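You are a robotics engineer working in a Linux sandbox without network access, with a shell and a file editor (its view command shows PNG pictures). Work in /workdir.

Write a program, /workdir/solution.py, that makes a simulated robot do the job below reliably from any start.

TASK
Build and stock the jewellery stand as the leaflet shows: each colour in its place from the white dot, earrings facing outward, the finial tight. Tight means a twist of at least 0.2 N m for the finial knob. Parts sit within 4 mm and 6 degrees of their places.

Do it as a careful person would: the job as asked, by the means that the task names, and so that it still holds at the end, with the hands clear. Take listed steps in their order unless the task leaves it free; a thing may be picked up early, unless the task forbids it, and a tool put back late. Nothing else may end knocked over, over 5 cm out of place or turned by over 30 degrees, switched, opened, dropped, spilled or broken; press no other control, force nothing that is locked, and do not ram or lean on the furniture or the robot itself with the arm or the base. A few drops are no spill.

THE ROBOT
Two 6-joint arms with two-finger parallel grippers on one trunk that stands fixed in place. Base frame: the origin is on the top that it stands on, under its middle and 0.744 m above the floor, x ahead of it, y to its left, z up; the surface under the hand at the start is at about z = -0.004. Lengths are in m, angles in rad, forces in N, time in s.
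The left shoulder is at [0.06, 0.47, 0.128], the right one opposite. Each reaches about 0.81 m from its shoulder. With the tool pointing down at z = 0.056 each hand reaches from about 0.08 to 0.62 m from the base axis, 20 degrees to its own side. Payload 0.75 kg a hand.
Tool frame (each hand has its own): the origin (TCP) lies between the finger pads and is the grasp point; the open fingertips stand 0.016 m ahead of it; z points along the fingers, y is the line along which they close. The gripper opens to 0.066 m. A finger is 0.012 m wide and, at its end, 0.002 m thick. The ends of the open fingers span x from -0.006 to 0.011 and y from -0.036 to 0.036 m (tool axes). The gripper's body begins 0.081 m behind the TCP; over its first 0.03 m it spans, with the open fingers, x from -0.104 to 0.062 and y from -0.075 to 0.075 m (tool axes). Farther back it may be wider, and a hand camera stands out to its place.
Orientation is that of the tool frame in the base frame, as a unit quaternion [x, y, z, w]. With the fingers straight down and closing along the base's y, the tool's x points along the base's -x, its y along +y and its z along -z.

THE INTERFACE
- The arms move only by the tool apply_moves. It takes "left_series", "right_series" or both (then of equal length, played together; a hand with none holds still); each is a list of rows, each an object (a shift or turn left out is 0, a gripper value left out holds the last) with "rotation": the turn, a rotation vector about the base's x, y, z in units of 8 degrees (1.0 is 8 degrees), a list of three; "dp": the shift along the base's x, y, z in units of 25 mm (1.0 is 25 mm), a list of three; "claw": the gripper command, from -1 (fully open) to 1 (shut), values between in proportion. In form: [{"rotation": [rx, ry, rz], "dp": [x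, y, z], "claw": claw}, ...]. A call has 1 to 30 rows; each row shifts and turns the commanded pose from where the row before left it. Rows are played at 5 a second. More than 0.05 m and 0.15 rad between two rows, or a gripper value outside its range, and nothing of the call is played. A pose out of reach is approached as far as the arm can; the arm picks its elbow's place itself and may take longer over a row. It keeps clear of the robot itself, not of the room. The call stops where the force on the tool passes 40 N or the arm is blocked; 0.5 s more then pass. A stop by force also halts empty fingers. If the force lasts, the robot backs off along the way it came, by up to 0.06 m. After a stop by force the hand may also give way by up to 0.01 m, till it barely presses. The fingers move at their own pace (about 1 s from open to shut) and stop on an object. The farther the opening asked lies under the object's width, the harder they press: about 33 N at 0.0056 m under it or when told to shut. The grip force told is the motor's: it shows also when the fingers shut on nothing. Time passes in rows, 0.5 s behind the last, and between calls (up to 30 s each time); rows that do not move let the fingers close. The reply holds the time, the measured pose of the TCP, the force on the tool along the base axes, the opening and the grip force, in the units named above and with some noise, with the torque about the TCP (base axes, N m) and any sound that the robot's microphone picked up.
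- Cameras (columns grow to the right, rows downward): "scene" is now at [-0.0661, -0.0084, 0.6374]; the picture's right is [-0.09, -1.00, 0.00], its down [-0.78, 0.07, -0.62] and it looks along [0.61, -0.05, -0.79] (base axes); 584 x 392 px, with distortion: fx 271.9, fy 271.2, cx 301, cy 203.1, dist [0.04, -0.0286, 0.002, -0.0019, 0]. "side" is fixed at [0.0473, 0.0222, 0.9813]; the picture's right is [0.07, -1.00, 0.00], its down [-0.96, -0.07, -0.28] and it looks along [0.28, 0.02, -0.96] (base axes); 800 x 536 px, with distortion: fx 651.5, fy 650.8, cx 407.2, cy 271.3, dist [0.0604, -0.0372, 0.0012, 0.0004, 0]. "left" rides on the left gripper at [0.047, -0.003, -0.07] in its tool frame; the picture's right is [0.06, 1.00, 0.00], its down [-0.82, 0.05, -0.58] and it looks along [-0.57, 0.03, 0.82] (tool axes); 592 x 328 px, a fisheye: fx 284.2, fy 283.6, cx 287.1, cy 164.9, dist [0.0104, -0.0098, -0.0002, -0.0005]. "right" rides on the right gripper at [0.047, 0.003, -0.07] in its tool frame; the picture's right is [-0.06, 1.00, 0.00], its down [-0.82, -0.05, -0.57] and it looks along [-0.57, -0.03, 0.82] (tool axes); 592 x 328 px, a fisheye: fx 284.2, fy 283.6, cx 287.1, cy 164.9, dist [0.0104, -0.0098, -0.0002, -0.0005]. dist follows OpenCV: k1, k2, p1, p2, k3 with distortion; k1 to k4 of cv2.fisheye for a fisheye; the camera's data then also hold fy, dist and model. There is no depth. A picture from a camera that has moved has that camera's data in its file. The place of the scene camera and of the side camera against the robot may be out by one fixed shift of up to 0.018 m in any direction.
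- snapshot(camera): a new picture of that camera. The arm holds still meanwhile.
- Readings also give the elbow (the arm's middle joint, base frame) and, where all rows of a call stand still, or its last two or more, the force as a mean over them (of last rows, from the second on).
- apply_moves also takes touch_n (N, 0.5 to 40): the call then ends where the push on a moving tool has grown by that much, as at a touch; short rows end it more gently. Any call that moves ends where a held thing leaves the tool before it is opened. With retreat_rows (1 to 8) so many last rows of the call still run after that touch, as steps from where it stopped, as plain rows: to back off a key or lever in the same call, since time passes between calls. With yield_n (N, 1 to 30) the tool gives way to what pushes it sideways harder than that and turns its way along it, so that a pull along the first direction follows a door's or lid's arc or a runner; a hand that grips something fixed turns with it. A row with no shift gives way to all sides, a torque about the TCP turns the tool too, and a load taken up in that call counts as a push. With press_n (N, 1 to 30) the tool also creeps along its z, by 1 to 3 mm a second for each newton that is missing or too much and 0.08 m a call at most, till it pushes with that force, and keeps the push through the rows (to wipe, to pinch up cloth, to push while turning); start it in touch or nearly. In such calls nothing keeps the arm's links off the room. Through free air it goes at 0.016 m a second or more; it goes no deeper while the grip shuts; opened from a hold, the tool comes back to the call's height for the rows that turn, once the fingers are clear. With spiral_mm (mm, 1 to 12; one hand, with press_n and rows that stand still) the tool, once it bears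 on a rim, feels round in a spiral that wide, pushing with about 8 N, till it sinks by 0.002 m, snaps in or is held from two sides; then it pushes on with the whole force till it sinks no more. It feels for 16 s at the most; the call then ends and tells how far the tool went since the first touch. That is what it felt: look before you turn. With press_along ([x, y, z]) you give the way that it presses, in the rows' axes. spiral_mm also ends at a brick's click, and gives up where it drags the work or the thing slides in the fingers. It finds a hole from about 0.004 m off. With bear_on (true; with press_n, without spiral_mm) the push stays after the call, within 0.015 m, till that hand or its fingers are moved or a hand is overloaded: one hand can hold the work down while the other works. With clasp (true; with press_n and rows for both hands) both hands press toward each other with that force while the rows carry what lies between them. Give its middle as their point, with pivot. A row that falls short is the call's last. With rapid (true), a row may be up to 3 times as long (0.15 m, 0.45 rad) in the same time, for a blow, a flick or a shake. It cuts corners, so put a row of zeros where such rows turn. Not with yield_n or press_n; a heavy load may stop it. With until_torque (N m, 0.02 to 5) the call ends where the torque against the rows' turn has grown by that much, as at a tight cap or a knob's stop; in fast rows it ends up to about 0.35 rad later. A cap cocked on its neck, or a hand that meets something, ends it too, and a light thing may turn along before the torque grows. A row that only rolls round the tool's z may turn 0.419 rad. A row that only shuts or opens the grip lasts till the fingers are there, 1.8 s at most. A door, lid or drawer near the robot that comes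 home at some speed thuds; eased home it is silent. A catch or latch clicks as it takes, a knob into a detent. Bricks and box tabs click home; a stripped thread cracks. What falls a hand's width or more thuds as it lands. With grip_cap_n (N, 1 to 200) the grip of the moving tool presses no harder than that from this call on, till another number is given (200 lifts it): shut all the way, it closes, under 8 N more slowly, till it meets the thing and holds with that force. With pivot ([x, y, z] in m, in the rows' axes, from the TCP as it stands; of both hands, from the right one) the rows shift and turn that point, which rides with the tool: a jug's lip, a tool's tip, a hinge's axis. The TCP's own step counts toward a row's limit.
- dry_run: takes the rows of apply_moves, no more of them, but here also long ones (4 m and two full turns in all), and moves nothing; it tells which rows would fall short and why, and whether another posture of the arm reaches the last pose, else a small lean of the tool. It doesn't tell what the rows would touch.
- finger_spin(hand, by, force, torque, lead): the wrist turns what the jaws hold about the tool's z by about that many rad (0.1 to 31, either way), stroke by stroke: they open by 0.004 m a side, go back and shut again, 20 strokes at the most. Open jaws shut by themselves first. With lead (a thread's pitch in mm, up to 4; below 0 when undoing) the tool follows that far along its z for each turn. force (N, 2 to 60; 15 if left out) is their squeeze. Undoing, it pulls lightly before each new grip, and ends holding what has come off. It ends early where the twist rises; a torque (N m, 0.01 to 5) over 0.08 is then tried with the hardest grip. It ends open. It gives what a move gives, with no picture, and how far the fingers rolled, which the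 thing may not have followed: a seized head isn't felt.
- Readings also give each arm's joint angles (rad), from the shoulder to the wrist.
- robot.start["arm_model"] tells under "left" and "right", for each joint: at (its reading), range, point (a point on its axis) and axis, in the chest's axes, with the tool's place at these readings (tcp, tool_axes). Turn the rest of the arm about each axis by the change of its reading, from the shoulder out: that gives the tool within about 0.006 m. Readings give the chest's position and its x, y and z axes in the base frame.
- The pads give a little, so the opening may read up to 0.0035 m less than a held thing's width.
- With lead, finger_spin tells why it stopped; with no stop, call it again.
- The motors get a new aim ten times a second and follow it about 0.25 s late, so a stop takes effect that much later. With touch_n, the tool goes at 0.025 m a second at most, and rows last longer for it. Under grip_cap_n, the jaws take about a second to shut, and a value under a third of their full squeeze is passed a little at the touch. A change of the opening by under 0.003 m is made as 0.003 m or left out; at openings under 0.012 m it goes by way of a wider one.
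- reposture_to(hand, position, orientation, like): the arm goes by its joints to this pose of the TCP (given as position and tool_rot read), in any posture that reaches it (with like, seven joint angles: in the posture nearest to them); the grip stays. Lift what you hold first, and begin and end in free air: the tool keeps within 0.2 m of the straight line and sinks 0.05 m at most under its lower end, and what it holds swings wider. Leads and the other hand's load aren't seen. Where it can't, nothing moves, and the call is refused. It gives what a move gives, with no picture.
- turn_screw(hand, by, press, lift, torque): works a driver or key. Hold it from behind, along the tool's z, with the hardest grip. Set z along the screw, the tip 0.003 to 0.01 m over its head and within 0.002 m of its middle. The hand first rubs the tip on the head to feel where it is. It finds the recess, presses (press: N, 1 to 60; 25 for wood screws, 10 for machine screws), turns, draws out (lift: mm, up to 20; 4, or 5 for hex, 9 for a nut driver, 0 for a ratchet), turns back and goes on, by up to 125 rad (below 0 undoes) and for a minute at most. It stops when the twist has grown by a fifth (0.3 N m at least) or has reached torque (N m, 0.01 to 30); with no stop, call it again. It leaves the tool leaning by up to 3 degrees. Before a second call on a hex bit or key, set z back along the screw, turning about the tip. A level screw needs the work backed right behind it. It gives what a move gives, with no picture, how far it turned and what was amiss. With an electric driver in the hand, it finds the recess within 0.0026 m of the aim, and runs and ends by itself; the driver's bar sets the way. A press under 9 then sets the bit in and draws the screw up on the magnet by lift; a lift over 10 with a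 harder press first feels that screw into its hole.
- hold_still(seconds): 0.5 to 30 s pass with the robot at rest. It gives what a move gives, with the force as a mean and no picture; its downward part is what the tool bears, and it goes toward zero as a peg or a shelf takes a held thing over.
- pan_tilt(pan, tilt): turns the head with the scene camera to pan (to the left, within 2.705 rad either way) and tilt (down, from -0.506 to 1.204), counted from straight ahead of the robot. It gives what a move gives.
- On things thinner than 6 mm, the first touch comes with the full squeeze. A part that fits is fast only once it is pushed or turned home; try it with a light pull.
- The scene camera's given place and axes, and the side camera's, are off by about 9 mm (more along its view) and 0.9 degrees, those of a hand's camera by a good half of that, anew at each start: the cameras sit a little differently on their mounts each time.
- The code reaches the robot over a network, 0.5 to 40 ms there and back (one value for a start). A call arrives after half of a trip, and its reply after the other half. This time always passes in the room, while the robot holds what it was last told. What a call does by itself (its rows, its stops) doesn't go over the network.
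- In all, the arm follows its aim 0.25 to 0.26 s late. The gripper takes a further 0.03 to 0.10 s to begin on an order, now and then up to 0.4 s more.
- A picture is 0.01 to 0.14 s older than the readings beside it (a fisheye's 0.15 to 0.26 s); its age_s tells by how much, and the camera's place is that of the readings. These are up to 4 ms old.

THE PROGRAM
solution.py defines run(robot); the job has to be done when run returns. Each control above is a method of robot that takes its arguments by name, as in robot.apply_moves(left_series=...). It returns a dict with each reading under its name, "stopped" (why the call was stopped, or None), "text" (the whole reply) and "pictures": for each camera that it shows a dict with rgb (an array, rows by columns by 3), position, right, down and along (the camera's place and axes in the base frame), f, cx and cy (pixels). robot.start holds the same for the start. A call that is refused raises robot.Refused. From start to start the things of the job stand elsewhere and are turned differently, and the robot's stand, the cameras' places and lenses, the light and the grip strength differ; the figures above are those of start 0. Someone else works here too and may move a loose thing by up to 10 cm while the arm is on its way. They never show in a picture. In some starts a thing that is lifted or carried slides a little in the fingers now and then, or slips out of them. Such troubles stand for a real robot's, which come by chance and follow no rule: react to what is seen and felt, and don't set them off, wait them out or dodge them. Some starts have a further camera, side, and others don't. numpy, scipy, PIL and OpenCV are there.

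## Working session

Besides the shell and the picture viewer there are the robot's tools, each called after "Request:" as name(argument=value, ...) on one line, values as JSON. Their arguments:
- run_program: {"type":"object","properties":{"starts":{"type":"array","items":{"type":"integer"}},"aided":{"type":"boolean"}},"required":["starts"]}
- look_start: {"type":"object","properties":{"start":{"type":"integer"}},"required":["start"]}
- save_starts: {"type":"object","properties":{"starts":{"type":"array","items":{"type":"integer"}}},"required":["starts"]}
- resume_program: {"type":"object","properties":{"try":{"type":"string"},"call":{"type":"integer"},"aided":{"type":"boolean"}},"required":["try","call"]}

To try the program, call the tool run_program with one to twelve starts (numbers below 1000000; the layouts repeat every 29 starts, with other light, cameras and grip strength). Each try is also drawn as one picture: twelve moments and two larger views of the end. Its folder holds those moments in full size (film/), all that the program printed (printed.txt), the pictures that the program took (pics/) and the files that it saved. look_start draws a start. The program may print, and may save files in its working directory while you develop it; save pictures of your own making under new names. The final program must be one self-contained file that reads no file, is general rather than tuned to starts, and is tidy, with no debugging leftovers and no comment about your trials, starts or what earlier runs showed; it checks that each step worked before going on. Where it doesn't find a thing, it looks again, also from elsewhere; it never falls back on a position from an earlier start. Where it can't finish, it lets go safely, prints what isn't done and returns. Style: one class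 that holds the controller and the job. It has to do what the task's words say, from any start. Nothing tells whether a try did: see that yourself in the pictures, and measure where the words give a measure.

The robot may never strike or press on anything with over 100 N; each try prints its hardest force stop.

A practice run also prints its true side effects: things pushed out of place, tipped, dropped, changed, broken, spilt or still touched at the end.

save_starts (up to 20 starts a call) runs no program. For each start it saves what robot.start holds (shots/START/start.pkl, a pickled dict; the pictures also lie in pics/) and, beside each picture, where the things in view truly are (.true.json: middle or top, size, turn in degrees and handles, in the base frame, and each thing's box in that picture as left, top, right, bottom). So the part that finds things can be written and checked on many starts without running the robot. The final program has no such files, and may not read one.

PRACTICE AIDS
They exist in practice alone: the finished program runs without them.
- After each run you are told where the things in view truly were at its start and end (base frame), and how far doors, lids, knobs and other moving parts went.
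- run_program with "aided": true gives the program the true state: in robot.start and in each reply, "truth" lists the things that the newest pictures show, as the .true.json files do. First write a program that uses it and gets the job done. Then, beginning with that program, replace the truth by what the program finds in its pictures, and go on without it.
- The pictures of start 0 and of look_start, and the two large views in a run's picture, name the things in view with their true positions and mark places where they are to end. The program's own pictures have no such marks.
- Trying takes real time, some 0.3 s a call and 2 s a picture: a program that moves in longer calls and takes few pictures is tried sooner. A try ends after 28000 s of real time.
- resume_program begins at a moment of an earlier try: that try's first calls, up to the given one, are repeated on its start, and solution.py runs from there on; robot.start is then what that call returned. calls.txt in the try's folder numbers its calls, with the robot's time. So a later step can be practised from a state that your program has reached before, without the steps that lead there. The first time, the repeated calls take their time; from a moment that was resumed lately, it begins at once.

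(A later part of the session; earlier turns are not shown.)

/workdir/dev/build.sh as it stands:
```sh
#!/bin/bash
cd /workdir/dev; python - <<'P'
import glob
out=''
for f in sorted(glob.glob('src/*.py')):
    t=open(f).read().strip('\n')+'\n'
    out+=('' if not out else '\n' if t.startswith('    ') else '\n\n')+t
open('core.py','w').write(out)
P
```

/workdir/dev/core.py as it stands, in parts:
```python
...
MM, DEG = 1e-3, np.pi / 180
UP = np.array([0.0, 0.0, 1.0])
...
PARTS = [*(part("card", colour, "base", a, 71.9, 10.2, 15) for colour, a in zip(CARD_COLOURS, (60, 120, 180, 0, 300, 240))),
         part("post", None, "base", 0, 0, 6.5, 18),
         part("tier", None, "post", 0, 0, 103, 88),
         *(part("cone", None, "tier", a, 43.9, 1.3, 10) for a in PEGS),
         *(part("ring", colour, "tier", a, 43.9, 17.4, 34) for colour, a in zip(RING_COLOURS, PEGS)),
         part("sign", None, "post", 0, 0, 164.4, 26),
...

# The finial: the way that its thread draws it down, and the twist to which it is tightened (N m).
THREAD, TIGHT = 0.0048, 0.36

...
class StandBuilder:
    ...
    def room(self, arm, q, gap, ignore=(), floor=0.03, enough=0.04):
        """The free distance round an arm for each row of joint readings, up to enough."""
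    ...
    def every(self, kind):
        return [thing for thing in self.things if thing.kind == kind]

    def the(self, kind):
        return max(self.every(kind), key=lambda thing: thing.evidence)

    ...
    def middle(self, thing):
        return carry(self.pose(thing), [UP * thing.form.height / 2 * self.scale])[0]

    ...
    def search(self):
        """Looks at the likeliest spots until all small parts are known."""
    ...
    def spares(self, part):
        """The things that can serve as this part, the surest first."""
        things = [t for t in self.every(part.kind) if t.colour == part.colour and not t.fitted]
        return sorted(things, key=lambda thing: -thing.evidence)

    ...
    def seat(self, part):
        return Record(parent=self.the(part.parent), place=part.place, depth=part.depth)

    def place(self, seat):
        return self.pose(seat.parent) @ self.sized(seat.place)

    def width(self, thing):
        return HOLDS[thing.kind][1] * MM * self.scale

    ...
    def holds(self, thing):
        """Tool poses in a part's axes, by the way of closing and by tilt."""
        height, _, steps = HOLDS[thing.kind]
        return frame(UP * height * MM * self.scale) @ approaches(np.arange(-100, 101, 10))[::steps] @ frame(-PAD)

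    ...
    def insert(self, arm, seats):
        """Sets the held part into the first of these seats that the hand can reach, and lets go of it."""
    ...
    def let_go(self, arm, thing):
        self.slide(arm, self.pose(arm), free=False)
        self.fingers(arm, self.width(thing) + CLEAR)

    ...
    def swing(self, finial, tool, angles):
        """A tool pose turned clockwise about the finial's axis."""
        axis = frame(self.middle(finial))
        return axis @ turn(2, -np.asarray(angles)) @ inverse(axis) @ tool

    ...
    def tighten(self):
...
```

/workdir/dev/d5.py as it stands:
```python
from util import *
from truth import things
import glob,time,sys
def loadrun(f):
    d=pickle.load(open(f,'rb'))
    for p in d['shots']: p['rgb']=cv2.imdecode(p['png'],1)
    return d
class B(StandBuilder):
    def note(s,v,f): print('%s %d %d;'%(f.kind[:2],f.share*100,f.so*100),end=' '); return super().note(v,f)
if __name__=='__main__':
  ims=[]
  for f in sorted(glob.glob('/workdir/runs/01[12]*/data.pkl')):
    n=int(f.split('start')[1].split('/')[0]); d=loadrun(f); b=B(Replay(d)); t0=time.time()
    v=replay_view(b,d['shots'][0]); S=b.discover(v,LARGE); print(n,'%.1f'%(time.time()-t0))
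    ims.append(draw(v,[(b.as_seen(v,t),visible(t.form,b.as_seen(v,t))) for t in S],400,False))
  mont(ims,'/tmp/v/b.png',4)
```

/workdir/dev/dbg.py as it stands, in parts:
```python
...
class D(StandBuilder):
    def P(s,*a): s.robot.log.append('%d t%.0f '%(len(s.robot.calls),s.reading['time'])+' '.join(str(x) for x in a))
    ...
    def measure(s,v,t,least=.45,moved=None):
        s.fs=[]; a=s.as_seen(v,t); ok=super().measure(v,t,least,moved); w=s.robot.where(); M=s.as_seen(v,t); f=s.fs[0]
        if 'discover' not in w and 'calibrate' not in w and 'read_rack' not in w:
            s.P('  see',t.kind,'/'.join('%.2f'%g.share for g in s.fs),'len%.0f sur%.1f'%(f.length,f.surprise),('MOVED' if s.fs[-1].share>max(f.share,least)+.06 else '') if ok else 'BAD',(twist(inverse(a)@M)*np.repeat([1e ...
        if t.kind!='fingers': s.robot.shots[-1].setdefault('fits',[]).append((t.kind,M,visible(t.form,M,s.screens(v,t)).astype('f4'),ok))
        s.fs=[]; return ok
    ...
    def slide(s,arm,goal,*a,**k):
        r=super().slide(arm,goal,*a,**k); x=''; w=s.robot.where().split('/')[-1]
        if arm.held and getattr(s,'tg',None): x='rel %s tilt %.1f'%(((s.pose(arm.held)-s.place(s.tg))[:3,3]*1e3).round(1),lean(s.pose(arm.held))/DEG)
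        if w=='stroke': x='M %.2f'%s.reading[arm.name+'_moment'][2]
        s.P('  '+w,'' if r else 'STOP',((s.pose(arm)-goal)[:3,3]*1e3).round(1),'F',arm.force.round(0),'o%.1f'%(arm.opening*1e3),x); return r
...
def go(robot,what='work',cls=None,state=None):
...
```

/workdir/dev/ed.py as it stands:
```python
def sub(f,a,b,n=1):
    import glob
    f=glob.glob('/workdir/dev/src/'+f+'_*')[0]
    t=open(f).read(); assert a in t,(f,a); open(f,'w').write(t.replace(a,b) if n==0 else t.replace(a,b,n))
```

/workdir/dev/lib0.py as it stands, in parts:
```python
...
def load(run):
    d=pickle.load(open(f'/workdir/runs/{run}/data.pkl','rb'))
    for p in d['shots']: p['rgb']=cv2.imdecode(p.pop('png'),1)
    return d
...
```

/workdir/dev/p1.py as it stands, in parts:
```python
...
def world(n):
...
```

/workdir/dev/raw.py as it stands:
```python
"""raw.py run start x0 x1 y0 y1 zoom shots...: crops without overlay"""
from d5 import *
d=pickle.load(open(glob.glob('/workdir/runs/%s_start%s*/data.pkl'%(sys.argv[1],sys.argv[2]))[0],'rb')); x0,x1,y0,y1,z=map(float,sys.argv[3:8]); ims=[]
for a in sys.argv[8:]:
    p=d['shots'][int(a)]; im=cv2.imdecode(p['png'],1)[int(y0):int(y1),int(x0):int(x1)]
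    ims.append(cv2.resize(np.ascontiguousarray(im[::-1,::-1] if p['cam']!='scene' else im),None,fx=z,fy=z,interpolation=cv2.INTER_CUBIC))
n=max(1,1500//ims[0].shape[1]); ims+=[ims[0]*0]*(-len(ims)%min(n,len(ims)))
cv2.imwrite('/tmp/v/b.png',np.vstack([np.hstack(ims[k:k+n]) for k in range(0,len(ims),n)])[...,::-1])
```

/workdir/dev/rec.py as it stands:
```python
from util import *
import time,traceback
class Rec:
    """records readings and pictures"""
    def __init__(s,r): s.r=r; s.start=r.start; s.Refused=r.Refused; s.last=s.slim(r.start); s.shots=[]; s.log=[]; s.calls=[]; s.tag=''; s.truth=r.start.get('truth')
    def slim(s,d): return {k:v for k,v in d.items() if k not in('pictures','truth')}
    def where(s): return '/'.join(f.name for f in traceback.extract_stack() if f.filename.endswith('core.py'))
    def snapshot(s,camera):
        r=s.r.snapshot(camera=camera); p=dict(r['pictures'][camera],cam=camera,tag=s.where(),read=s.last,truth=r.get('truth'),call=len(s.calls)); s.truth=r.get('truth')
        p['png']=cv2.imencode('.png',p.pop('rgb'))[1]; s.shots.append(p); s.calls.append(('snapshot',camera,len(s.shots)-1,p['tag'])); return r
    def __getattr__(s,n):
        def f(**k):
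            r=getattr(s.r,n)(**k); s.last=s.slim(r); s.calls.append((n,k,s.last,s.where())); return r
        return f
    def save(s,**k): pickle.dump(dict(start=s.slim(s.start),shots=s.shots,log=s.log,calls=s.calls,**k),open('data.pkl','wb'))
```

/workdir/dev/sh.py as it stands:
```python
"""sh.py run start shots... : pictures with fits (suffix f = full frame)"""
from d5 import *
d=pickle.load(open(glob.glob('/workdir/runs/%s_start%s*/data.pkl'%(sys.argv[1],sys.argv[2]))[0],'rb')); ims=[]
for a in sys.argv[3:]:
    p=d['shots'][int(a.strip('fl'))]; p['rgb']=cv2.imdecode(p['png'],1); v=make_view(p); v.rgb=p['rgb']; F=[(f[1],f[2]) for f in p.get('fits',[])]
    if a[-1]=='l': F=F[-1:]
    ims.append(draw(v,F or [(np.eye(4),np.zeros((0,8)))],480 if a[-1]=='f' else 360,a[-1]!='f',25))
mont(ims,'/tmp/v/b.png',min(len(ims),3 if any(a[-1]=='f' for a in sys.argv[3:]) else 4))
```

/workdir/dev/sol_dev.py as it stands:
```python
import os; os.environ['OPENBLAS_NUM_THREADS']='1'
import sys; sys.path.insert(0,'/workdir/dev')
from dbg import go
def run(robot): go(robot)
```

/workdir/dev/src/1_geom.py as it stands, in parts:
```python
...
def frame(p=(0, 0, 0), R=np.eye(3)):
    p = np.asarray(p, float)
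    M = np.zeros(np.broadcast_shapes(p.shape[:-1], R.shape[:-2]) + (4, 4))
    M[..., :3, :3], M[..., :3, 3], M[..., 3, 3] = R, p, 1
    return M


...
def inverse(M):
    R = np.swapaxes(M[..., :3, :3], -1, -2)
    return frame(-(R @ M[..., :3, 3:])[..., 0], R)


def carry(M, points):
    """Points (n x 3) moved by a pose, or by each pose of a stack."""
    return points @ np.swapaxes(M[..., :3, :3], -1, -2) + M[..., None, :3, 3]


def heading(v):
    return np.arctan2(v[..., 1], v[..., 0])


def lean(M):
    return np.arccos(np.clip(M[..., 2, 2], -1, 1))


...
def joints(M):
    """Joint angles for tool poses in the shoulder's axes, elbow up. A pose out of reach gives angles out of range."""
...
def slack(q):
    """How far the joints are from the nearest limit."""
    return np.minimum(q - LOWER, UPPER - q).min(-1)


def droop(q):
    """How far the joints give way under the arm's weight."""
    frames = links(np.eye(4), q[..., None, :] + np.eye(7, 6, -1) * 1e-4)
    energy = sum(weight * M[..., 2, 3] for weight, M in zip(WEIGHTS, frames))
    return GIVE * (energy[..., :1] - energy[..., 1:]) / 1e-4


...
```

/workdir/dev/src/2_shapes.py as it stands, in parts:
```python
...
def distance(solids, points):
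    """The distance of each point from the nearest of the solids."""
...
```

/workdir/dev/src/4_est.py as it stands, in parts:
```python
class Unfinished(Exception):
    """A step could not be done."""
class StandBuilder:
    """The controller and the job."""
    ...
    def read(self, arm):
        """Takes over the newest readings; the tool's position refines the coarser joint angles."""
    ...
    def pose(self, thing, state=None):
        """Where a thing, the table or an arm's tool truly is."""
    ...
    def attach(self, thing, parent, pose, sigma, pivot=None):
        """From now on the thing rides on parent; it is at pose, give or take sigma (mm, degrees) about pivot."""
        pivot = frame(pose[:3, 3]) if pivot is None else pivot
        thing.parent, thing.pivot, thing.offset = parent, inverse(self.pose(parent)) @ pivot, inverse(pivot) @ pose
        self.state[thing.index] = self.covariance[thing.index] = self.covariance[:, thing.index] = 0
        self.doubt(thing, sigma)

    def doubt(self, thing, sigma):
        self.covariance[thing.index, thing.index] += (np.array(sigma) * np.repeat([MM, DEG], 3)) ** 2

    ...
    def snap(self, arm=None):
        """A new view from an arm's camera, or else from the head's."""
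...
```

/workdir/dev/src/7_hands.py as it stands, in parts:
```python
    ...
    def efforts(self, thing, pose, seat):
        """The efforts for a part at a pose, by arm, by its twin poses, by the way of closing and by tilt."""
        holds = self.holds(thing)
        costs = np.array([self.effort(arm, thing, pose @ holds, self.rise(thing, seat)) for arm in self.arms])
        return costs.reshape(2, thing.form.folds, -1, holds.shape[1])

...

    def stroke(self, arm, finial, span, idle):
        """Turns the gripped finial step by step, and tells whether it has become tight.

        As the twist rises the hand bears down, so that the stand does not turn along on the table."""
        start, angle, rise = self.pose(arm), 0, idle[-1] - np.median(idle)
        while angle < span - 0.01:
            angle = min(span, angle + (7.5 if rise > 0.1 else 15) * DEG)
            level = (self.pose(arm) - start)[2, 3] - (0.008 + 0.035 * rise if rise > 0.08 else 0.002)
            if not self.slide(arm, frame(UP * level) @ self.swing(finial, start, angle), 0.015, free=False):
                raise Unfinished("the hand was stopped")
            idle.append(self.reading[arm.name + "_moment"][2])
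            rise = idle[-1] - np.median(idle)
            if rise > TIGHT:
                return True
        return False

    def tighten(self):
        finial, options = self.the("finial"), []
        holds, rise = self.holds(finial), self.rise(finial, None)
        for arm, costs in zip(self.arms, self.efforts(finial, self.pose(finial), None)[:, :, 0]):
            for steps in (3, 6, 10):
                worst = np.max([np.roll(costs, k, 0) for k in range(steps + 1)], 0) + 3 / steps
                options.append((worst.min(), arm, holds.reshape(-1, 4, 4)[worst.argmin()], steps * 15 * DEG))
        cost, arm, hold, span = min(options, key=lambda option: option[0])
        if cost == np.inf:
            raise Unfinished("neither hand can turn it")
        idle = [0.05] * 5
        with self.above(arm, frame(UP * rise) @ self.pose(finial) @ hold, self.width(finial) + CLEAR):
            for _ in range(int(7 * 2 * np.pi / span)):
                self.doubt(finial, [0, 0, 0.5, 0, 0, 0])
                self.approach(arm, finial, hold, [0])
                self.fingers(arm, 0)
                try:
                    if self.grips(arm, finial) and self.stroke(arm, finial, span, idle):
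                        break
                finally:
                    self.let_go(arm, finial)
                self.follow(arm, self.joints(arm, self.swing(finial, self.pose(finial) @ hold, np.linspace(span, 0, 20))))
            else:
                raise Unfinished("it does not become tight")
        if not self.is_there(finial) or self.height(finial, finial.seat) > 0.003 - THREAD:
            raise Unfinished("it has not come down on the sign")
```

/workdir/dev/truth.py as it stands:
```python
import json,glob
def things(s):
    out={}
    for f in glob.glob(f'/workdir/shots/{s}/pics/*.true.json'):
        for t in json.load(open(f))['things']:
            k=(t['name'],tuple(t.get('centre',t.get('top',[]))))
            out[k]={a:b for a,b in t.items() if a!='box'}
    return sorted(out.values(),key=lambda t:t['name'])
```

```bash
cd /workdir; python - <<'E'
import re
o=''
for l in open('runs/020_start17/log.txt'):
    m=re.search(r'stroke +\[(.*)\] F \[(.*)\] o(\S+) M (\S+)',l)
    if m: o+='%d/%.0f/%s '%(float(m[4])*100,float(m[1].split()[2]),m[2].split()[2].strip('.'))
    elif 'see' in l or 'TEXT' in l: o+='\n'+l[:90].strip()+'\n   '
print(o)
E
```

```text
6 t829   see finial 0.70/0.71 len264 sur1.9  [ 0.9  0.9  1.3 -0.1  0.3 -0. ] #0
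   6/2/4 7/2/5 -1/2/5 3/2/3 -1/2/3 1/2/3 7/2/4 2/2/3 4/2/3 2/2/3 
23 t858   see finial 0.64/0.63 len381 sur1.1  [ 0.2  0.3 -0.2  0.2  0.1 -0. ] #1
   3/2/8 4/2/8 7/2/1 7/2/5 5/2/5 4/2/4 1/2/3 3/2/4 7/2/4 3/2/4 
40 t887   see finial 0.64/0.64 len383 sur0.7  [-0.1  0.2 -0.   0.1  0.   0. ] #2
   4/2/11 1/2/12 2/2/5 0/2/4 5/2/4 1/2/4 16/2/3 15/12/10 17/12/13 23/11/14 26/14/18 32/15/22 33/17/19 
59 t918   see finial 0.64/0.63 len393 sur1.0  [ 0.2 -0.1 -0.3  0.  -0.  -0. ] #3
   18/17/14 36/12/7 23/17/18 20/14/18 36/13/12 25/18/23 27/14/14 41/15/17 24/19/19 21/14/13 32/13/16 1/12/18 22/2/0 27/14/22 33/15/22 47/18/25 49/22/30 37/23/30 40/19/18 
86 t960   see finial 0.17/0.64 len395 sur0.9 MOVED [ 3.2 -0.7 -0.  -0.  -0.  -0.1] #4
   20/18/17 19/12/7 35/12/16 26/16/22 24/14/15 41/13/14 32/19/24 23/14/13 31/10/6 12/12/20 21/2/-0 24/2/4 28/2/3 43/12/13 7/12/17 19/2/0 
108 t995   see finial 0.19/0.63 len406 sur1.4 MOVED [ 3.4 -0.7 -0.2 -0.  -0.  -0.1] #5
   33/2/5 11/12/16 19/2/-0 34/2/12 23/13/17 18/2/0 23/2/0 16/2/0 18/2/2 14/2/2 25/2/2 
125 t1023   see finial 0.17/0.66 len377 sur1.9 MOVED [ 1.4 -3.   0.1  0.   0.  -0.1] #6
   19/2/12 35/1/7 28/12/16 37/10/11 26/13/16 22/2/0 30/2/9 37/11/11 19/13/20 27/2/-0 31/10/11 21/11/15 26/2/-0 
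145 t1056   see finial 0.19/0.58 len396 sur1.4 MOVED [ 1.3 -2.7 -0.   0.  -0.   0.1] #7
   26/2/12 27/2/6 37/2/5 18/12/19 22/2/0 40/2/11 24/13/15 18/2/-0 33/2/6 28/11/20 22/2/-0 23/2/0 
163 t1086   see finial 0.19/0.60 len386 sur2.0 MOVED [ 1.  -3.9 -0.1 -0.   0.   0.2] #8
   24/2/12 26/2/11 33/2/4 25/11/13 20/2/-0 22/2/1 24/2/5 39/2/9 23/12/17 19/2/0 33/1/8 
180 t1114   see finial 0.60/0.61 len396 sur4.2  [ 1.  -1.1  0.1  0.   0.  -0. ] #9
   28/12/13 27/2/-0 37/2/5 27/13/11 27/2/0 22/2/2 21/2/3 24/2/5 25/2/2 26/2/2 25/2/3 
197 t1142   see finial 0.59/0.64 len398 sur4.5  [ -0.6  -1.6   0.6   0.1   0.  -20.4] #10
   22/2/7 28/1/10 34/1/8 25/11/17 27/2/0 27/2/5 24/2/2 27/2/5 28/2/5 18/2/4 32/2/4 
215 t1174   see finial 0.65/0.69 len388 sur3.2  [ 0.9 -1.  -0.2 -0.   0.   4.4] #11
   19/10/12 30/2/0 28/2/5 28/1/3 28/2/6 28/2/3 17/1/10 35/1/8 16/11/19 35/2/-0 36/11/18 
234 t1206   see finial 0.66/0.65 len389 sur3.1  [ 1.   0.7 -0.3  0.  -0.   5.5] #12
   17/12/13 25/2/-0 27/2/3 36/2/4 24/11/13 23/2/-0 33/2/8 23/10/9 20/2/-0 28/2/5 30/2/4 
252 t1236   see finial 0.62/0.61 len389 sur1.1  [ 0.  -0.4  0.  -0.   0.  -1.9] #13
   21/1/7 35/2/6 17/10/19 27/2/0 35/2/5 31/11/16 28/2/0 33/2/6 27/10/12 26/2/-0 41/2/13 
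269 t1264   see finial 0.21/0.63 len387 sur1.7 MOVED [-0.5 -5.1  0.  -0.  -0.  -0.6] #14
   13/13/14 28/2/0 24/2/0 28/2/0 32/2/6 33/10/10 33/10/16 37/9/18 30/12/19 30/2/2 30/2/7 
287 t1294   see finial 0.15/0.63 len385 sur0.7 MOVED [ 1.4 -2.9 -0.   0.   0.  -0.1] #15
   13/2/7 32/2/10 18/1/9 30/1/4 38/1/10 28/11/20 25/2/0 38/1/7 24/11/20 26/2/0 33/2/4 
```

```bash
cd /workdir; cat > solution.py <<'E'
import os; os.environ['OPENBLAS_NUM_THREADS']='1'
import sys; sys.path.insert(0,'/workdir/dev')
from dbg import *
class X(D):
    n=0
    def yaw(s,arm):
        s.doubt(s.the('base'),[1,1,0,0,0,4]); v=s.snap(arm); a=StandBuilder.measure(s,v,s.the('sign')); return heading(s.pose(s.the('sign'))[:,0])/DEG,a
    def stroke(s,arm,finial,span,idle):
        s.n+=1
        if s.n<3: return super().stroke(arm,finial,span,idle)
        if s.n==3: return super().stroke(arm,finial,60*DEG,idle)
        start=s.pose(arm); y0=s.yaw(arm)[0]; b0=s.pose(s.the('base'))
        for a,lead in [(x,2) for x in np.arange(7.5,91,7.5)]+[(90,14)]+[(x,14) for x in np.arange(97.5,151,7.5)]+[(x,14) for x in np.arange(145,110,-5)]:
            StandBuilder.slide(s,arm,frame(-UP*lead*MM)@s.swing(finial,start,a*DEG),.015,free=False); y,ok=s.yaw(arm)
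            s.P('X a %.0f lead %d base %.1f rel %.1f'%(a,lead,y0-y,a-y0+y),ok,'M',s.reading[arm.name+'_moment'],'F',arm.force.round(0),((s.pose(arm)-s.swing(finial,start,a*DEG))[:3,3]*1e3).round(1))
        return True
    def work(s):
        arm=s.active; th=arm.held; s.to_do=[]; s.let_go(arm,th); th.seat=s.seat(PARTS[-1]); s.attach(th,th.seat.parent,frame(-UP*.0034)@s.place(th.seat),[.5]*6); arm.held=None
        s.slide(arm,frame(UP*.03)@s.pose(arm)); s.tighten()
def run(robot): go(robot,cls=X,state='018_start17/state_190.pkl')
E
```

```text
(no output)
```

Request:
resume_program(try="018_start17", call=465, aided=true)

```text
start 17: the program ran to its end; ended at 961 s after 115 calls; force stops 0; side effects: none; picture: runs/021_start17/film.png
truly, at the start (base frame, m): jewellery stand base middle [0.23, 0.054, 0.01], turned 80.0 degrees; stand post middle [0.364, 0.076, 0.092], turned -81.0 degrees; ring tier middle [0.373, 0.275, 0.027], turned 153.0 degrees; header sign middle [0.363, -0.072, 0.01], turned -96.0 degrees; ring cone middle [0.47, -0.243, 0.021], turned -62.0 degrees; resin ring middle [0.423, -0.262, 0.002], turned -88.0 degrees; ring cone middle [0.172, -0.235, 0.021], turned 95.0 degrees; resin ring middle [0.086, -0.154, 0.002], turned 92.0 degrees; ring cone middle [0.419, -0.304, 0.021], turned -107.0 degrees; resin ring middle [0.445, -0.047, 0.002], turned -97.0 degrees; ring cone middle [0.164, -0.108, 0.021], turned -120.0 degrees; resin ring middle [0.22, -0.126, 0.002], turned 72.0 degrees; drop earring card middle [0.204, 0.284, 0.031], turned -91.0 degrees; drop earring card middle [0.157, 0.218, 0.031], turned -91.0 degrees; drop earring card middle [0.161, 0.352, 0.031], turned -91.0 degrees; drop earring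 card middle [0.202, 0.216, 0.031], turned -91.0 degrees
truly, at the end (base frame, m): jewellery stand base middle [0.227, 0.056, 0.01], turned 68.0 degrees; stand post middle [0.227, 0.056, 0.097], turned -111.0 degrees; ring tier middle [0.227, 0.056, 0.129], turned -111.0 degrees; header sign middle [0.227, 0.056, 0.17], turned -111.0 degrees; ring cone middle [0.47, -0.243, 0.021], turned -62.0 degrees; resin ring middle [0.423, -0.262, 0.002], turned -88.0 degrees; ring cone middle [0.172, -0.235, 0.021], turned 95.0 degrees; resin ring middle [0.086, -0.154, 0.002], turned 92.0 degrees; ring cone middle [0.419, -0.304, 0.021], turned -107.0 degrees; resin ring middle [0.445, -0.047, 0.002], turned -97.0 degrees; ring cone middle [0.164, -0.108, 0.021], turned -120.0 degrees; resin ring middle [0.22, -0.126, 0.002], turned 72.0 degrees; drop earring card middle [0.204, 0.284, 0.031], turned -91.0 degrees; drop earring card middle [0.157, 0.218, 0.031], turned -91.0 degrees; drop earring card middle [0.161, 0.352, 0.031], turned -91.0 degrees; drop earring card middle [0.185, 0.109, 0.035], turned -142.0 degrees
fitted 6 cpu 3
```

```bash
cd /workdir; grep " X a\|TEXT" runs/021_start17/log.txt | cut -d' ' -f4-; tail -8 runs/021_start17/log.txt | cut -c1-150
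```

```text
a 8 lead 2 base -0.2 rel 7.7 True M [0.21, 0.07, 0.04] F [ 3. -7.  7.] [ 0.2  0.4 -0.4]
a 15 lead 2 base -0.1 rel 15.1 True M [0.22, 0.05, 0.04] F [ 2. -2.  7.] [-0.   0.1 -0.2]
a 22 lead 2 base -0.1 rel 22.6 True M [0.07, -0.03, 0.02] F [ 1. -1.  6.] [ 0.2  0.  -0.4]
a 30 lead 2 base 0.0 rel 30.0 True M [-0.17, -0.07, 0.06] F [0. 0. 4.] [ 0.5  0.2 -0.5]
a 38 lead 2 base 0.2 rel 37.3 True M [0.11, 0.14, 0.07] F [ 2. -4.  8.] [ 0.5  0.3 -0.7]
a 45 lead 2 base 0.6 rel 44.4 True M [-0.01, -0.13, 0.09] F [ 0. -0.  3.] [ 0.6  0.2 -1. ]
a 52 lead 2 base 0.8 rel 51.7 True M [0.0, 0.06, 0.18] F [ 1. -2.  2.] [ 0.8 -0.1 -1. ]
a 60 lead 2 base 1.0 rel 59.0 True M [0.11, 0.01, 0.21] F [ 4. -8.  5.] [ 1.7  0.8 -0.7]
a 68 lead 2 base 1.3 rel 66.2 True M [-0.04, -0.16, 0.27] F [ 0. -0.  2.] [ 2.1  0.9 -0.8]
a 75 lead 2 base 1.7 rel 73.3 True M [-0.28, -0.14, 0.32] F [ 2. -3.  6.] [ 1.6  1.1 -0.9]
a 82 lead 2 base 6.7 rel 75.8 True M [-0.14, -0.13, 0.28] F [-1.  3. -0.] [ 2.8  1.3 -1.1]
a 90 lead 2 base 12.7 rel 77.3 True M [-0.02, -0.01, 0.21] F [ 3. -5.  2.] [ 3.1  2.6 -1.1]
a 90 lead 14 base 12.5 rel 77.5 True M [0.29, 0.05, 0.21] F [ 3. -3. 20.] [ 1.9  2.5 -1.8]
a 98 lead 14 base 12.6 rel 84.9 True M [0.12, 0.05, 0.27] F [ 1. -0. 15.] [ 1.9  2.2 -2.3]
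a 105 lead 14 base 12.4 rel 92.6 True M [0.05, -0.04, 0.15] F [ 1.  2. 13.] [ 1.8  2.1 -3.3]
a 112 lead 14 base 13.2 rel 99.3 True M [0.27, 0.1, 0.29] F [ 1.  2. 11.] [ 1.4  1.7 -3.7]
a 120 lead 14 base 13.1 rel 106.9 True M [0.22, -0.01, 0.31] F [ 1. -0. 12.] [ 0.5  0.8 -4.3]
a 128 lead 14 base 12.7 rel 114.8 True M [0.17, -0.1, 0.2] F [ 1. -1. 12.] [ 0.3  0.7 -4.8]
a 135 lead 14 base 13.0 rel 122.0 True M [0.07, -0.02, 0.29] F [-1.  2. 10.] [-0.2  0.5 -5. ]
a 142 lead 14 base 13.9 rel 128.6 True M [0.06, -0.16, 0.38] F [-1.  2.  9.] [-1.4  0.3 -5.4]
a 150 lead 14 base 13.7 rel 136.3 True M [-0.03, 0.01, 0.29] F [-1. -0. 12.] [-1.8  0.  -6.1]
a 145 lead 14 base 10.5 rel 134.5 True M [0.09, -0.07, -0.1] F [-1.  0. 10.] [-1.7 -0.1 -6.1]
a 140 lead 14 base 8.8 rel 131.2 True M [0.25, -0.09, -0.3] F [ 1. -2. 12.] [-0.5 -0.9 -6.4]
a 135 lead 14 base 9.0 rel 126.0 True M [0.14, -0.12, -0.23] F [ 0. -1. 10.] [ 0.6 -1.4 -6.5]
a 130 lead 14 base 8.9 rel 121.1 True M [0.17, -0.07, -0.26] F [ 1. -3. 12.] [ 1.8 -1.4 -6.8]
a 125 lead 14 base 8.6 rel 116.4 True M [0.1, -0.12, -0.36] F [ 2. -3. 14.] [ 2.7 -0.3 -6.8]
a 120 lead 14 base 8.7 rel 111.3 True M [0.25, -0.05, -0.33] F [ 3. -3. 13.] [ 2.3  0.6 -6.8]
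a 115 lead 14 base 8.8 rel 106.2 True M [0.09, -0.09, -0.26] F [ 1.  2. 11.] [ 2.3  1.3 -7.1]
104 t948 X a 130 lead 14 base 8.9 rel 121.1 True M [0.17, -0.07, -0.26] F [ 1. -3. 12.] [ 1.8 -1.4 -6.8]
106 t950 X a 125 lead 14 base 8.6 rel 116.4 True M [0.1, -0.12, -0.36] F [ 2. -3. 14.] [ 2.7 -0.3 -6.8]
108 t952 X a 120 lead 14 base 8.7 rel 111.3 True M [0.25, -0.05, -0.33] F [ 3. -3. 13.] [ 2.3  0.6 -6.8]
110 t953 X a 115 lead 14 base 8.8 rel 106.2 True M [0.09, -0.09, -0.26] F [ 1.  2. 11.] [ 2.3  1.3 -7.1]
111 t954   let_go  [-0.2  0.7  1. ] F [-1.  2.  0.] o23.8 
112 t956   fingers 38.9 0.1
113 t958   above  [0.2 0.6 1.3] F [-2.  7. -4.] o38.9 
115 t961   see finial 0.70 len203 sur2.5  [ 1.1 -1.1 -0.5  0.1  0.   0.1] #33
```

```bash
cd /workdir/dev
python - <<'E'
from ed import sub
t=open('src/7_hands.py').read()
a=t.index('    def stroke('); b=t.index('    def tighten(')
t=t[:a]+'''    def stroke(self, arm, finial, span, twists):
        """Turns the gripped finial step by step, noting the twists, and tells whether it has become tight.

        Once the twist rises the hand bears down a little, so that the stand does not turn along on the table."""
        start, angle = self.pose(arm), 0
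        while angle < span - 0.01:
            step, lead = (7.5 * DEG, 0.006) if np.mean(twists[-2:]) > TIGHT / 2 else (15 * DEG, 0.002)
            angle, level = min(span, angle + step), (self.pose(arm) - start)[2, 3] - lead
            if not self.slide(arm, frame(UP * level) @ self.swing(finial, start, angle), 0.015, free=False):
                raise Unfinished("the hand was stopped")
            twists.append(self.reading[arm.name + "_moment"][2])
            if np.median(twists[-9:]) > TIGHT:
                return True
        return False

'''+t[b:]
open('src/7_hands.py','w').write(t)
sub('7','idle = [0.05] * 5','twists = [0] * 9'); sub('7','span, idle)','span, twists)')
sub('3z','''and the twist to which it is tightened (N m).
THREAD, TIGHT = 0.0048, 0.36''','''and the twist (N m) that must last while it is turned on.
THREAD, TIGHT = 0.0048, 0.23''')
E
./build.sh; cat > p3.py <<'E'
from p1 import *
for n in map(int,sys.argv[1:]):
    b=world(n); b.search=lambda:0
    for pt in PARTS[:8]:
        th=b.spares(pt)[0]; s=b.seat(pt); b.attach(th,s.parent,b.place(s),[0]*6)
    print(n,'base',b.middle(b.the('base')))
    for c in b.every('cone'):
        if lean(b.pose(c))>1:
            e=b.efforts(c,b.pose(c),None); print(' lying',b.middle(c),'axis',b.pose(c)[:3,2],[(t.kind,b.middle(t)[:2]) for t in b.things if t is not c and distance(t.form.solids,carry(inverse(b.pose(t)),[b.middle(c)]))<.07]); print(e.min((1,2)).round(0))
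    for pt in PARTS[8:12]:
        s=b.seat(pt); print(' seat',np.minimum(b.efforts(c,b.place(s),s).min((1,2)),99).astype(int).tolist())
E
python p3.py 10 20 23 | sed 's/99/-/g; s/,//g; s/inf/-/g'
```

```text
10 base [0.35 0.11 0.  ]
 lying [0.41 0.02 0.  ] axis [ 0.3  -0.93 -0.22] [('base' array([0.35 0.11])) ('card' array([0.34 0.04])) ('card' array([0.41 0.07]))]
[[- - - - - - - - - - - - - - - - - - - - -]
 [- - - - - - - - - - - - - - - - - - - - -]]
 seat [[- 7 5 4 3 3 2 2 1 1 1 1 1 2 2 3 3 4 6 - -] [- - - - 4 4 - - - - - - - - - 4 5 - - - -]]
 seat [[- - - 4 4 4 3 2 1 1 1 1 2 2 3 3 4 - - - -] [- 7 5 4 4 3 2 2 - - - - - 2 2 3 3 4 6 - -]]
 seat [[- 7 5 4 3 3 2 2 1 1 1 1 1 2 2 3 3 4 6 - -] [- 7 5 4 4 3 2 2 2 - - - 2 2 2 3 3 4 6 - -]]
 seat [[- - 5 4 3 3 2 2 1 1 1 1 1 2 2 3 3 4 7 - -] [- - 6 4 4 3 - - - - - - - - - 3 3 5 - - -]]
20 base [0.26 0.08 0.01]
 lying [ 0.52 -0.11  0.01] axis [ 0.96 -0.15 -0.22] [('ring' array([ 0.47 -0.05]))]
[[- - - - - - - - - - - - - - - - - - - - -]
 [- - - - - - - - - - - - - - - - - - - - -]]
 seat [[- 7 5 4 4 3 2 2 1 1 1 1 1 2 2 3 3 4 6 - -] [- - - - 5 3 3 2 - - - - - 2 3 4 5 - - - -]]
 seat [[- - 6 4 4 3 2 2 1 1 1 1 1 2 2 3 3 5 - - -] [- 7 5 4 4 3 2 2 2 - - 2 2 2 2 3 3 4 6 - -]]
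 seat [[- - 6 4 4 3 2 2 1 1 1 1 1 2 2 3 4 5 - - -] [- 7 5 4 4 3 2 2 1 1 - 1 1 2 2 3 3 4 6 - -]]
 seat [[- 7 5 4 4 3 2 2 1 1 1 1 1 2 2 3 3 4 6 - -] [- - 6 4 4 3 2 3 - - - - - 2 2 3 4 6 - - -]]
23 base [0.27 0.06 0.  ]
 lying [ 0.3  -0.18  0.  ] axis [ 0.29  0.93 -0.22] [('ring' array([ 0.23 -0.18])) ('ring' array([ 0.29 -0.2 ]))]
[[- - - - - - - - - - - - - - - - - - - - -]
 [- - - - - - - - - - - - - - - - - - - - -]]
 seat [[- - 6 4 4 3 2 2 1 1 1 1 1 2 2 3 3 5 - - -] [- 8 5 4 4 3 2 2 2 - - 3 1 2 2 3 3 5 - - -]]
 seat [[- - 6 4 4 3 2 2 1 1 1 1 1 2 2 3 4 5 - - -] [- 9 5 4 4 3 2 2 1 1 1 1 1 2 2 3 3 4 - - -]]
 seat [[- 7 5 4 4 3 2 2 1 1 1 1 1 2 2 3 3 4 6 - -] [- - 6 4 4 3 2 2 2 - - 3 1 2 2 3 4 5 - - -]]
 seat [[- 7 5 4 4 3 2 2 1 1 1 1 1 2 2 3 3 4 6 - -] [- - - - - 4 3 2 2 - - - - - - - - - - - -]]
```

```bash
cd /workdir/dev; cat > p4.py <<'E'
from p1 import *
for n in map(int,sys.argv[1:]):
    b=world(n); b.search=lambda:0
    for pt in PARTS[:8]:
        th=b.spares(pt)[0]; s=b.seat(pt); b.attach(th,s.parent,b.place(s),[0]*6)
    for c in b.every('cone'):
        if lean(b.pose(c))>1:
            T=b.pose(c)@b.holds(c); T=T[(abs(T[...,2,1])<.12)&(T[...,2,2]<-.5)]
            for a in b.arms:
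                q=b.joints(a,T); print(n,a.name,slack(q).round(1)); print((b.room(a,q,b.width(c)+CLEAR,[c],floor=-.007)*1e3).round(0))
            for t in b.things:
                r=b.room(a,q,b.width(c)+CLEAR,[x for x in b.things if x is not t],floor=-1)
                if r[slack(q)>0].max()<.02: print('  ',t.kind,b.middle(t)*1e3,b.middle(c)*1e3,r.max())
E
python p4.py 10 20 23
```

```text
10 left [ 0.2 -0.3 -0.3 -0.3 -0.3 -0.3 -0.3 -0.3 -0.3 -0.3 -0.3  0.2]
[-24. -42. -36. -34. -29. -42. -38. -30. -34. -37. -43. -20.]
10 right [-0.1  0.2  0.3  0.3  0.3  0.3  0.3  0.3  0.3  0.3  0.2 -0.3]
[  0.   3.   4.   3.   3. -10.   4.   4.   4.   3.  -9. -21.]
   base [350.   113.     4.36] [410.77  22.71   2.33] 0.003876522785764923
   cone [410.77  22.71   2.33] [410.77  22.71   2.33] 0.004451415994974806
20 left [-0.3 -0.3 -0.3 -0.3 -0.3 -0.3 -0.3 -0.3 -0.3 -0.3 -0.3 -0.3]
[ -5.  -7.  -6.  -3.  -4. -11.  -5.  -3.  -5.  -7.  -7.  -5.]
20 right [ 0.  -0.3 -0.3 -0.3 -0.3 -0.3 -0.3 -0.3 -0.3 -0.3 -0.3  0.1]
[ 12.  10.   7.   6.   7. -11.   9.   7.   6.   7.  10.  12.]
   cone [ 516.77 -108.81    7.44] [ 516.77 -108.81    7.44] 0.015660585216769683
23 left [-0.3 -0.3 -0.3 -0.3  0.1  0.1  0.1  0.  -0.3 -0.3 -0.3 -0.3]
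[-15. -31. -48. -56. -52. -36. -40. -55. -56. -44. -27. -11.]
23 right [0.8 0.8 0.6 0.5 0.3 0.2 0.1 0.1 0.1 0.1 0.1 0.2]
[  2.   1.   1.   1.   1. -10.   2.   1.   1.   2.   2.   2.]
   ring [ 289.   -197.     -3.26] [ 304.64 -183.19    2.44] 0.0022683150961206088
   cone [ 304.64 -183.19    2.44] [ 304.64 -183.19    2.44] 0.004365245087418355
```

```bash
cd /workdir/dev; python - <<'E'
from ed import sub
sub('7','np.arange(-100, 101, 10)','np.arange(-160, 161, 10)')
sub('7','(abs(tools[..., 2, 1]) < 0.12)','(abs(tools[..., 2, 1]) < 0.12) & (tools[..., 2, 2] < 0.2)')
sub('7','''        cost[able] = np.where(room > 0.004, 0.08 / spare[able] + 0.012 / room + 2 * tilt ** 2, np.inf)
''','''        cramp = np.interp(room / MM, [-1, 4, 6, 12, 40], [20, 3, 2, 1, 0.3], left=np.inf)
        cost[able] = 0.08 / spare[able] + cramp + 2 * tilt ** 2
''')
sub('5','''        free = np.minimum(centres[..., 2] - radii - self.pose(self.table)[2, 3] - floor, enough)
''','''        free = centres[..., 2] - radii - self.pose(self.table)[2, 3]
        free = np.where(free > 0, np.minimum(free - floor, enough), free - 0.03)
''')
sub('3z','CLEAR = 0.014','CLEAR = 0.013')
E
./build.sh; python p1.py 5 8 9 10 16 19 20 23 24 27 28; cp sol_dev.py ../solution.py
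```

```text
5 poR4 coR7 riR0uL0 siR3uL1 5s
8 coL4 riR0uL0 4s
9 coR6 4s
10 poR4 coR6 riR2uL0 5s
16 caL0R0 coR5 4s
19 coR5 riR0uL0 6s
20 coR11lR5 6s
23 coR11lR5 6s
24 caL0R0 coR6 4s
27 poR8 coR6 riR0uL0 5s
28 coL7 coR5 siL4 5s
```

```bash
cd /workdir; df -h . | tail -1; du -sh runs; ls runs/015_start0/pics | sed -n '1,12p;300,304p' | tr '\n' ' '; ls runs/021_start17/pics | head -6| tr '\n' ' '; grep -n "png'" dev/*.py | cut -c1-90; free -m | head -2
```

```text
/dev/vda        252G  3.5G   78G   5% /
1.1G	runs
000_left.json 000_left.png 000_right.json 000_right.png 000_scene.json 000_scene.png 000_side.json 000_side.png 005_scene.json 005_scene.png 006_left.json 006_left.png 624_left.png 628_left.json 628_left.png 633_left.json 633_left.png 523_left.json 523_left.png 541_left.json 541_left.png 557_left.json 557_left.png dev/c1.py:14:mont([draw(o[0],base_model(g,s)(inv(o[1])[:3,3]),o[1],2.5) for o in (obs[0],o
dev/d1.py:6:    for p in d['shots']: p['rgb']=cv2.imdecode(p['png'],1)
dev/d1.py:24:  mont(ims[:12],'/tmp/v/a.png',3)
dev/d2.py:30:  mont(ims[:6],'/tmp/v/a.png',3)
dev/d5.py:6:    for p in d['shots']: p['rgb']=cv2.imdecode(p['png'],1)
dev/d5.py:16:  mont(ims,'/tmp/v/b.png',4)
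dev/e2.py:17:mont(ims,'/tmp/v/b.png',5)
dev/g1.py:27:mont(ims,'/tmp/v/a.png',3)
dev/g1.py:37:mont([V[i].rgb for i in('s',40,41,43,44,30)],'/tmp/v/a.png',3,labels=('s',40,
dev/g2.py:24:mont(ims,'/tmp/v/a.png',2,1.5)
dev/g3.py:36:mont([draw(v,[(inverse(b.eye(v))@b.pose(t),t.form.edges)],600) for b,_,_,o in
dev/g4.py:22:mont(ims,'/tmp/v/a.png',5)
dev/g7.py:27:mont([draw(V[i],[(rel(b,V[i],t),visible(t.form,rel(b,V[i],t),b.screens(V[i],t
dev/j1.py:10:plot([('cmd/q j%d'%j,[(C-C[0])[:,j]*1e3,(Q-C[0])[:,j]*1e3]) for j in range(6)
dev/lib0.py:87:        for p in s.shots: p['png']=cv2.imencode('.png',p.pop('rgb'))[1]
dev/lib0.py:91:    for p in d['shots']: p['rgb']=cv2.imdecode(p.pop('png'),1)
dev/raw.py:5:    p=d['shots'][int(a)]; im=cv2.imdecode(p['png'],1)[int(y0):int(y1),int(x0)
dev/raw.py:8:cv2.imwrite('/tmp/v/b.png',np.vstack([np.hstack(ims[k:k+n]) for k in range(0,
dev/rec.py:10:        p['png']=cv2.imencode('.png',p.pop('rgb'))[1]; s.shots.append(p); s.
dev/sh.py:5:    p=d['shots'][int(a.strip('fl'))]; p['rgb']=cv2.imdecode(p['png'],1); v=mak
dev/sh.py:8:mont(ims,'/tmp/v/b.png',min(len(ims),3 if any(a[-1]=='f' for a in sys.argv[3:]
               total        used        free      shared  buff/cache   available
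Mem:            3984         334        3548          13         325        3650
```

```bash
cd /workdir/dev; python - <<'E'
import re
def rep(f,a,b): t=open(f).read(); assert a in t,(f,a); open(f,'w').write(t.replace(a,b))
rep('rec.py',"p['png']=cv2.imencode('.png',p.pop('rgb'))[1];","p.pop('rgb');")
rep('d5.py',"    for p in d['shots']: p['rgb']=cv2.imdecode(p['png'],1)\n","""    F=sorted(glob.glob(f.replace('data.pkl','pics/*.png')),key=lambda x:int(x.split('/')[-1].split('_')[0]))[-len(d['shots']):]
    d['shots']=[Lazy(p,file=x) for p,x in zip(d['shots'],F)]
""")
rep('d5.py',"def loadrun","""class Lazy(dict):
    def __missing__(s,k):
        if k!='rgb': raise KeyError(k)
        return cv2.imread(s['file'])[...,::-1].copy()
def RUN(r,n): return loadrun(glob.glob('/workdir/runs/%s_start%s/data.pkl'%(r,n))[0])
def loadrun""")
for f in('sh.py','raw.py'): rep(f,"pickle.load(open(glob.glob('/workdir/runs/%s_start%s*/data.pkl'%(sys.argv[1],sys.argv[2]))[0],'rb'))","RUN(*sys.argv[1:3])")
rep('sh.py',"p['rgb']=cv2.imdecode(p['png'],1); ","")
rep('raw.py',"cv2.imdecode(p['png'],1)","p['rgb']")
E
python -c "
from d5 import *
d=RUN('017',17); p=d['shots'][40]; print(p['file'],(p['rgb']==cv2.imdecode(p['png'],1)).all()); print(p['truth'][0])"
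```

```text
/workdir/runs/017_start17/pics/121_left.png True
{'name': 'jewellery stand base', 'centre': [0.23, 0.054, 0.01], 'size': [0.184, 0.184, 0.025], 'yaw': 80.0, 'tilt': 0, 'foot_top_z': [-0.002, 0.023]}
```

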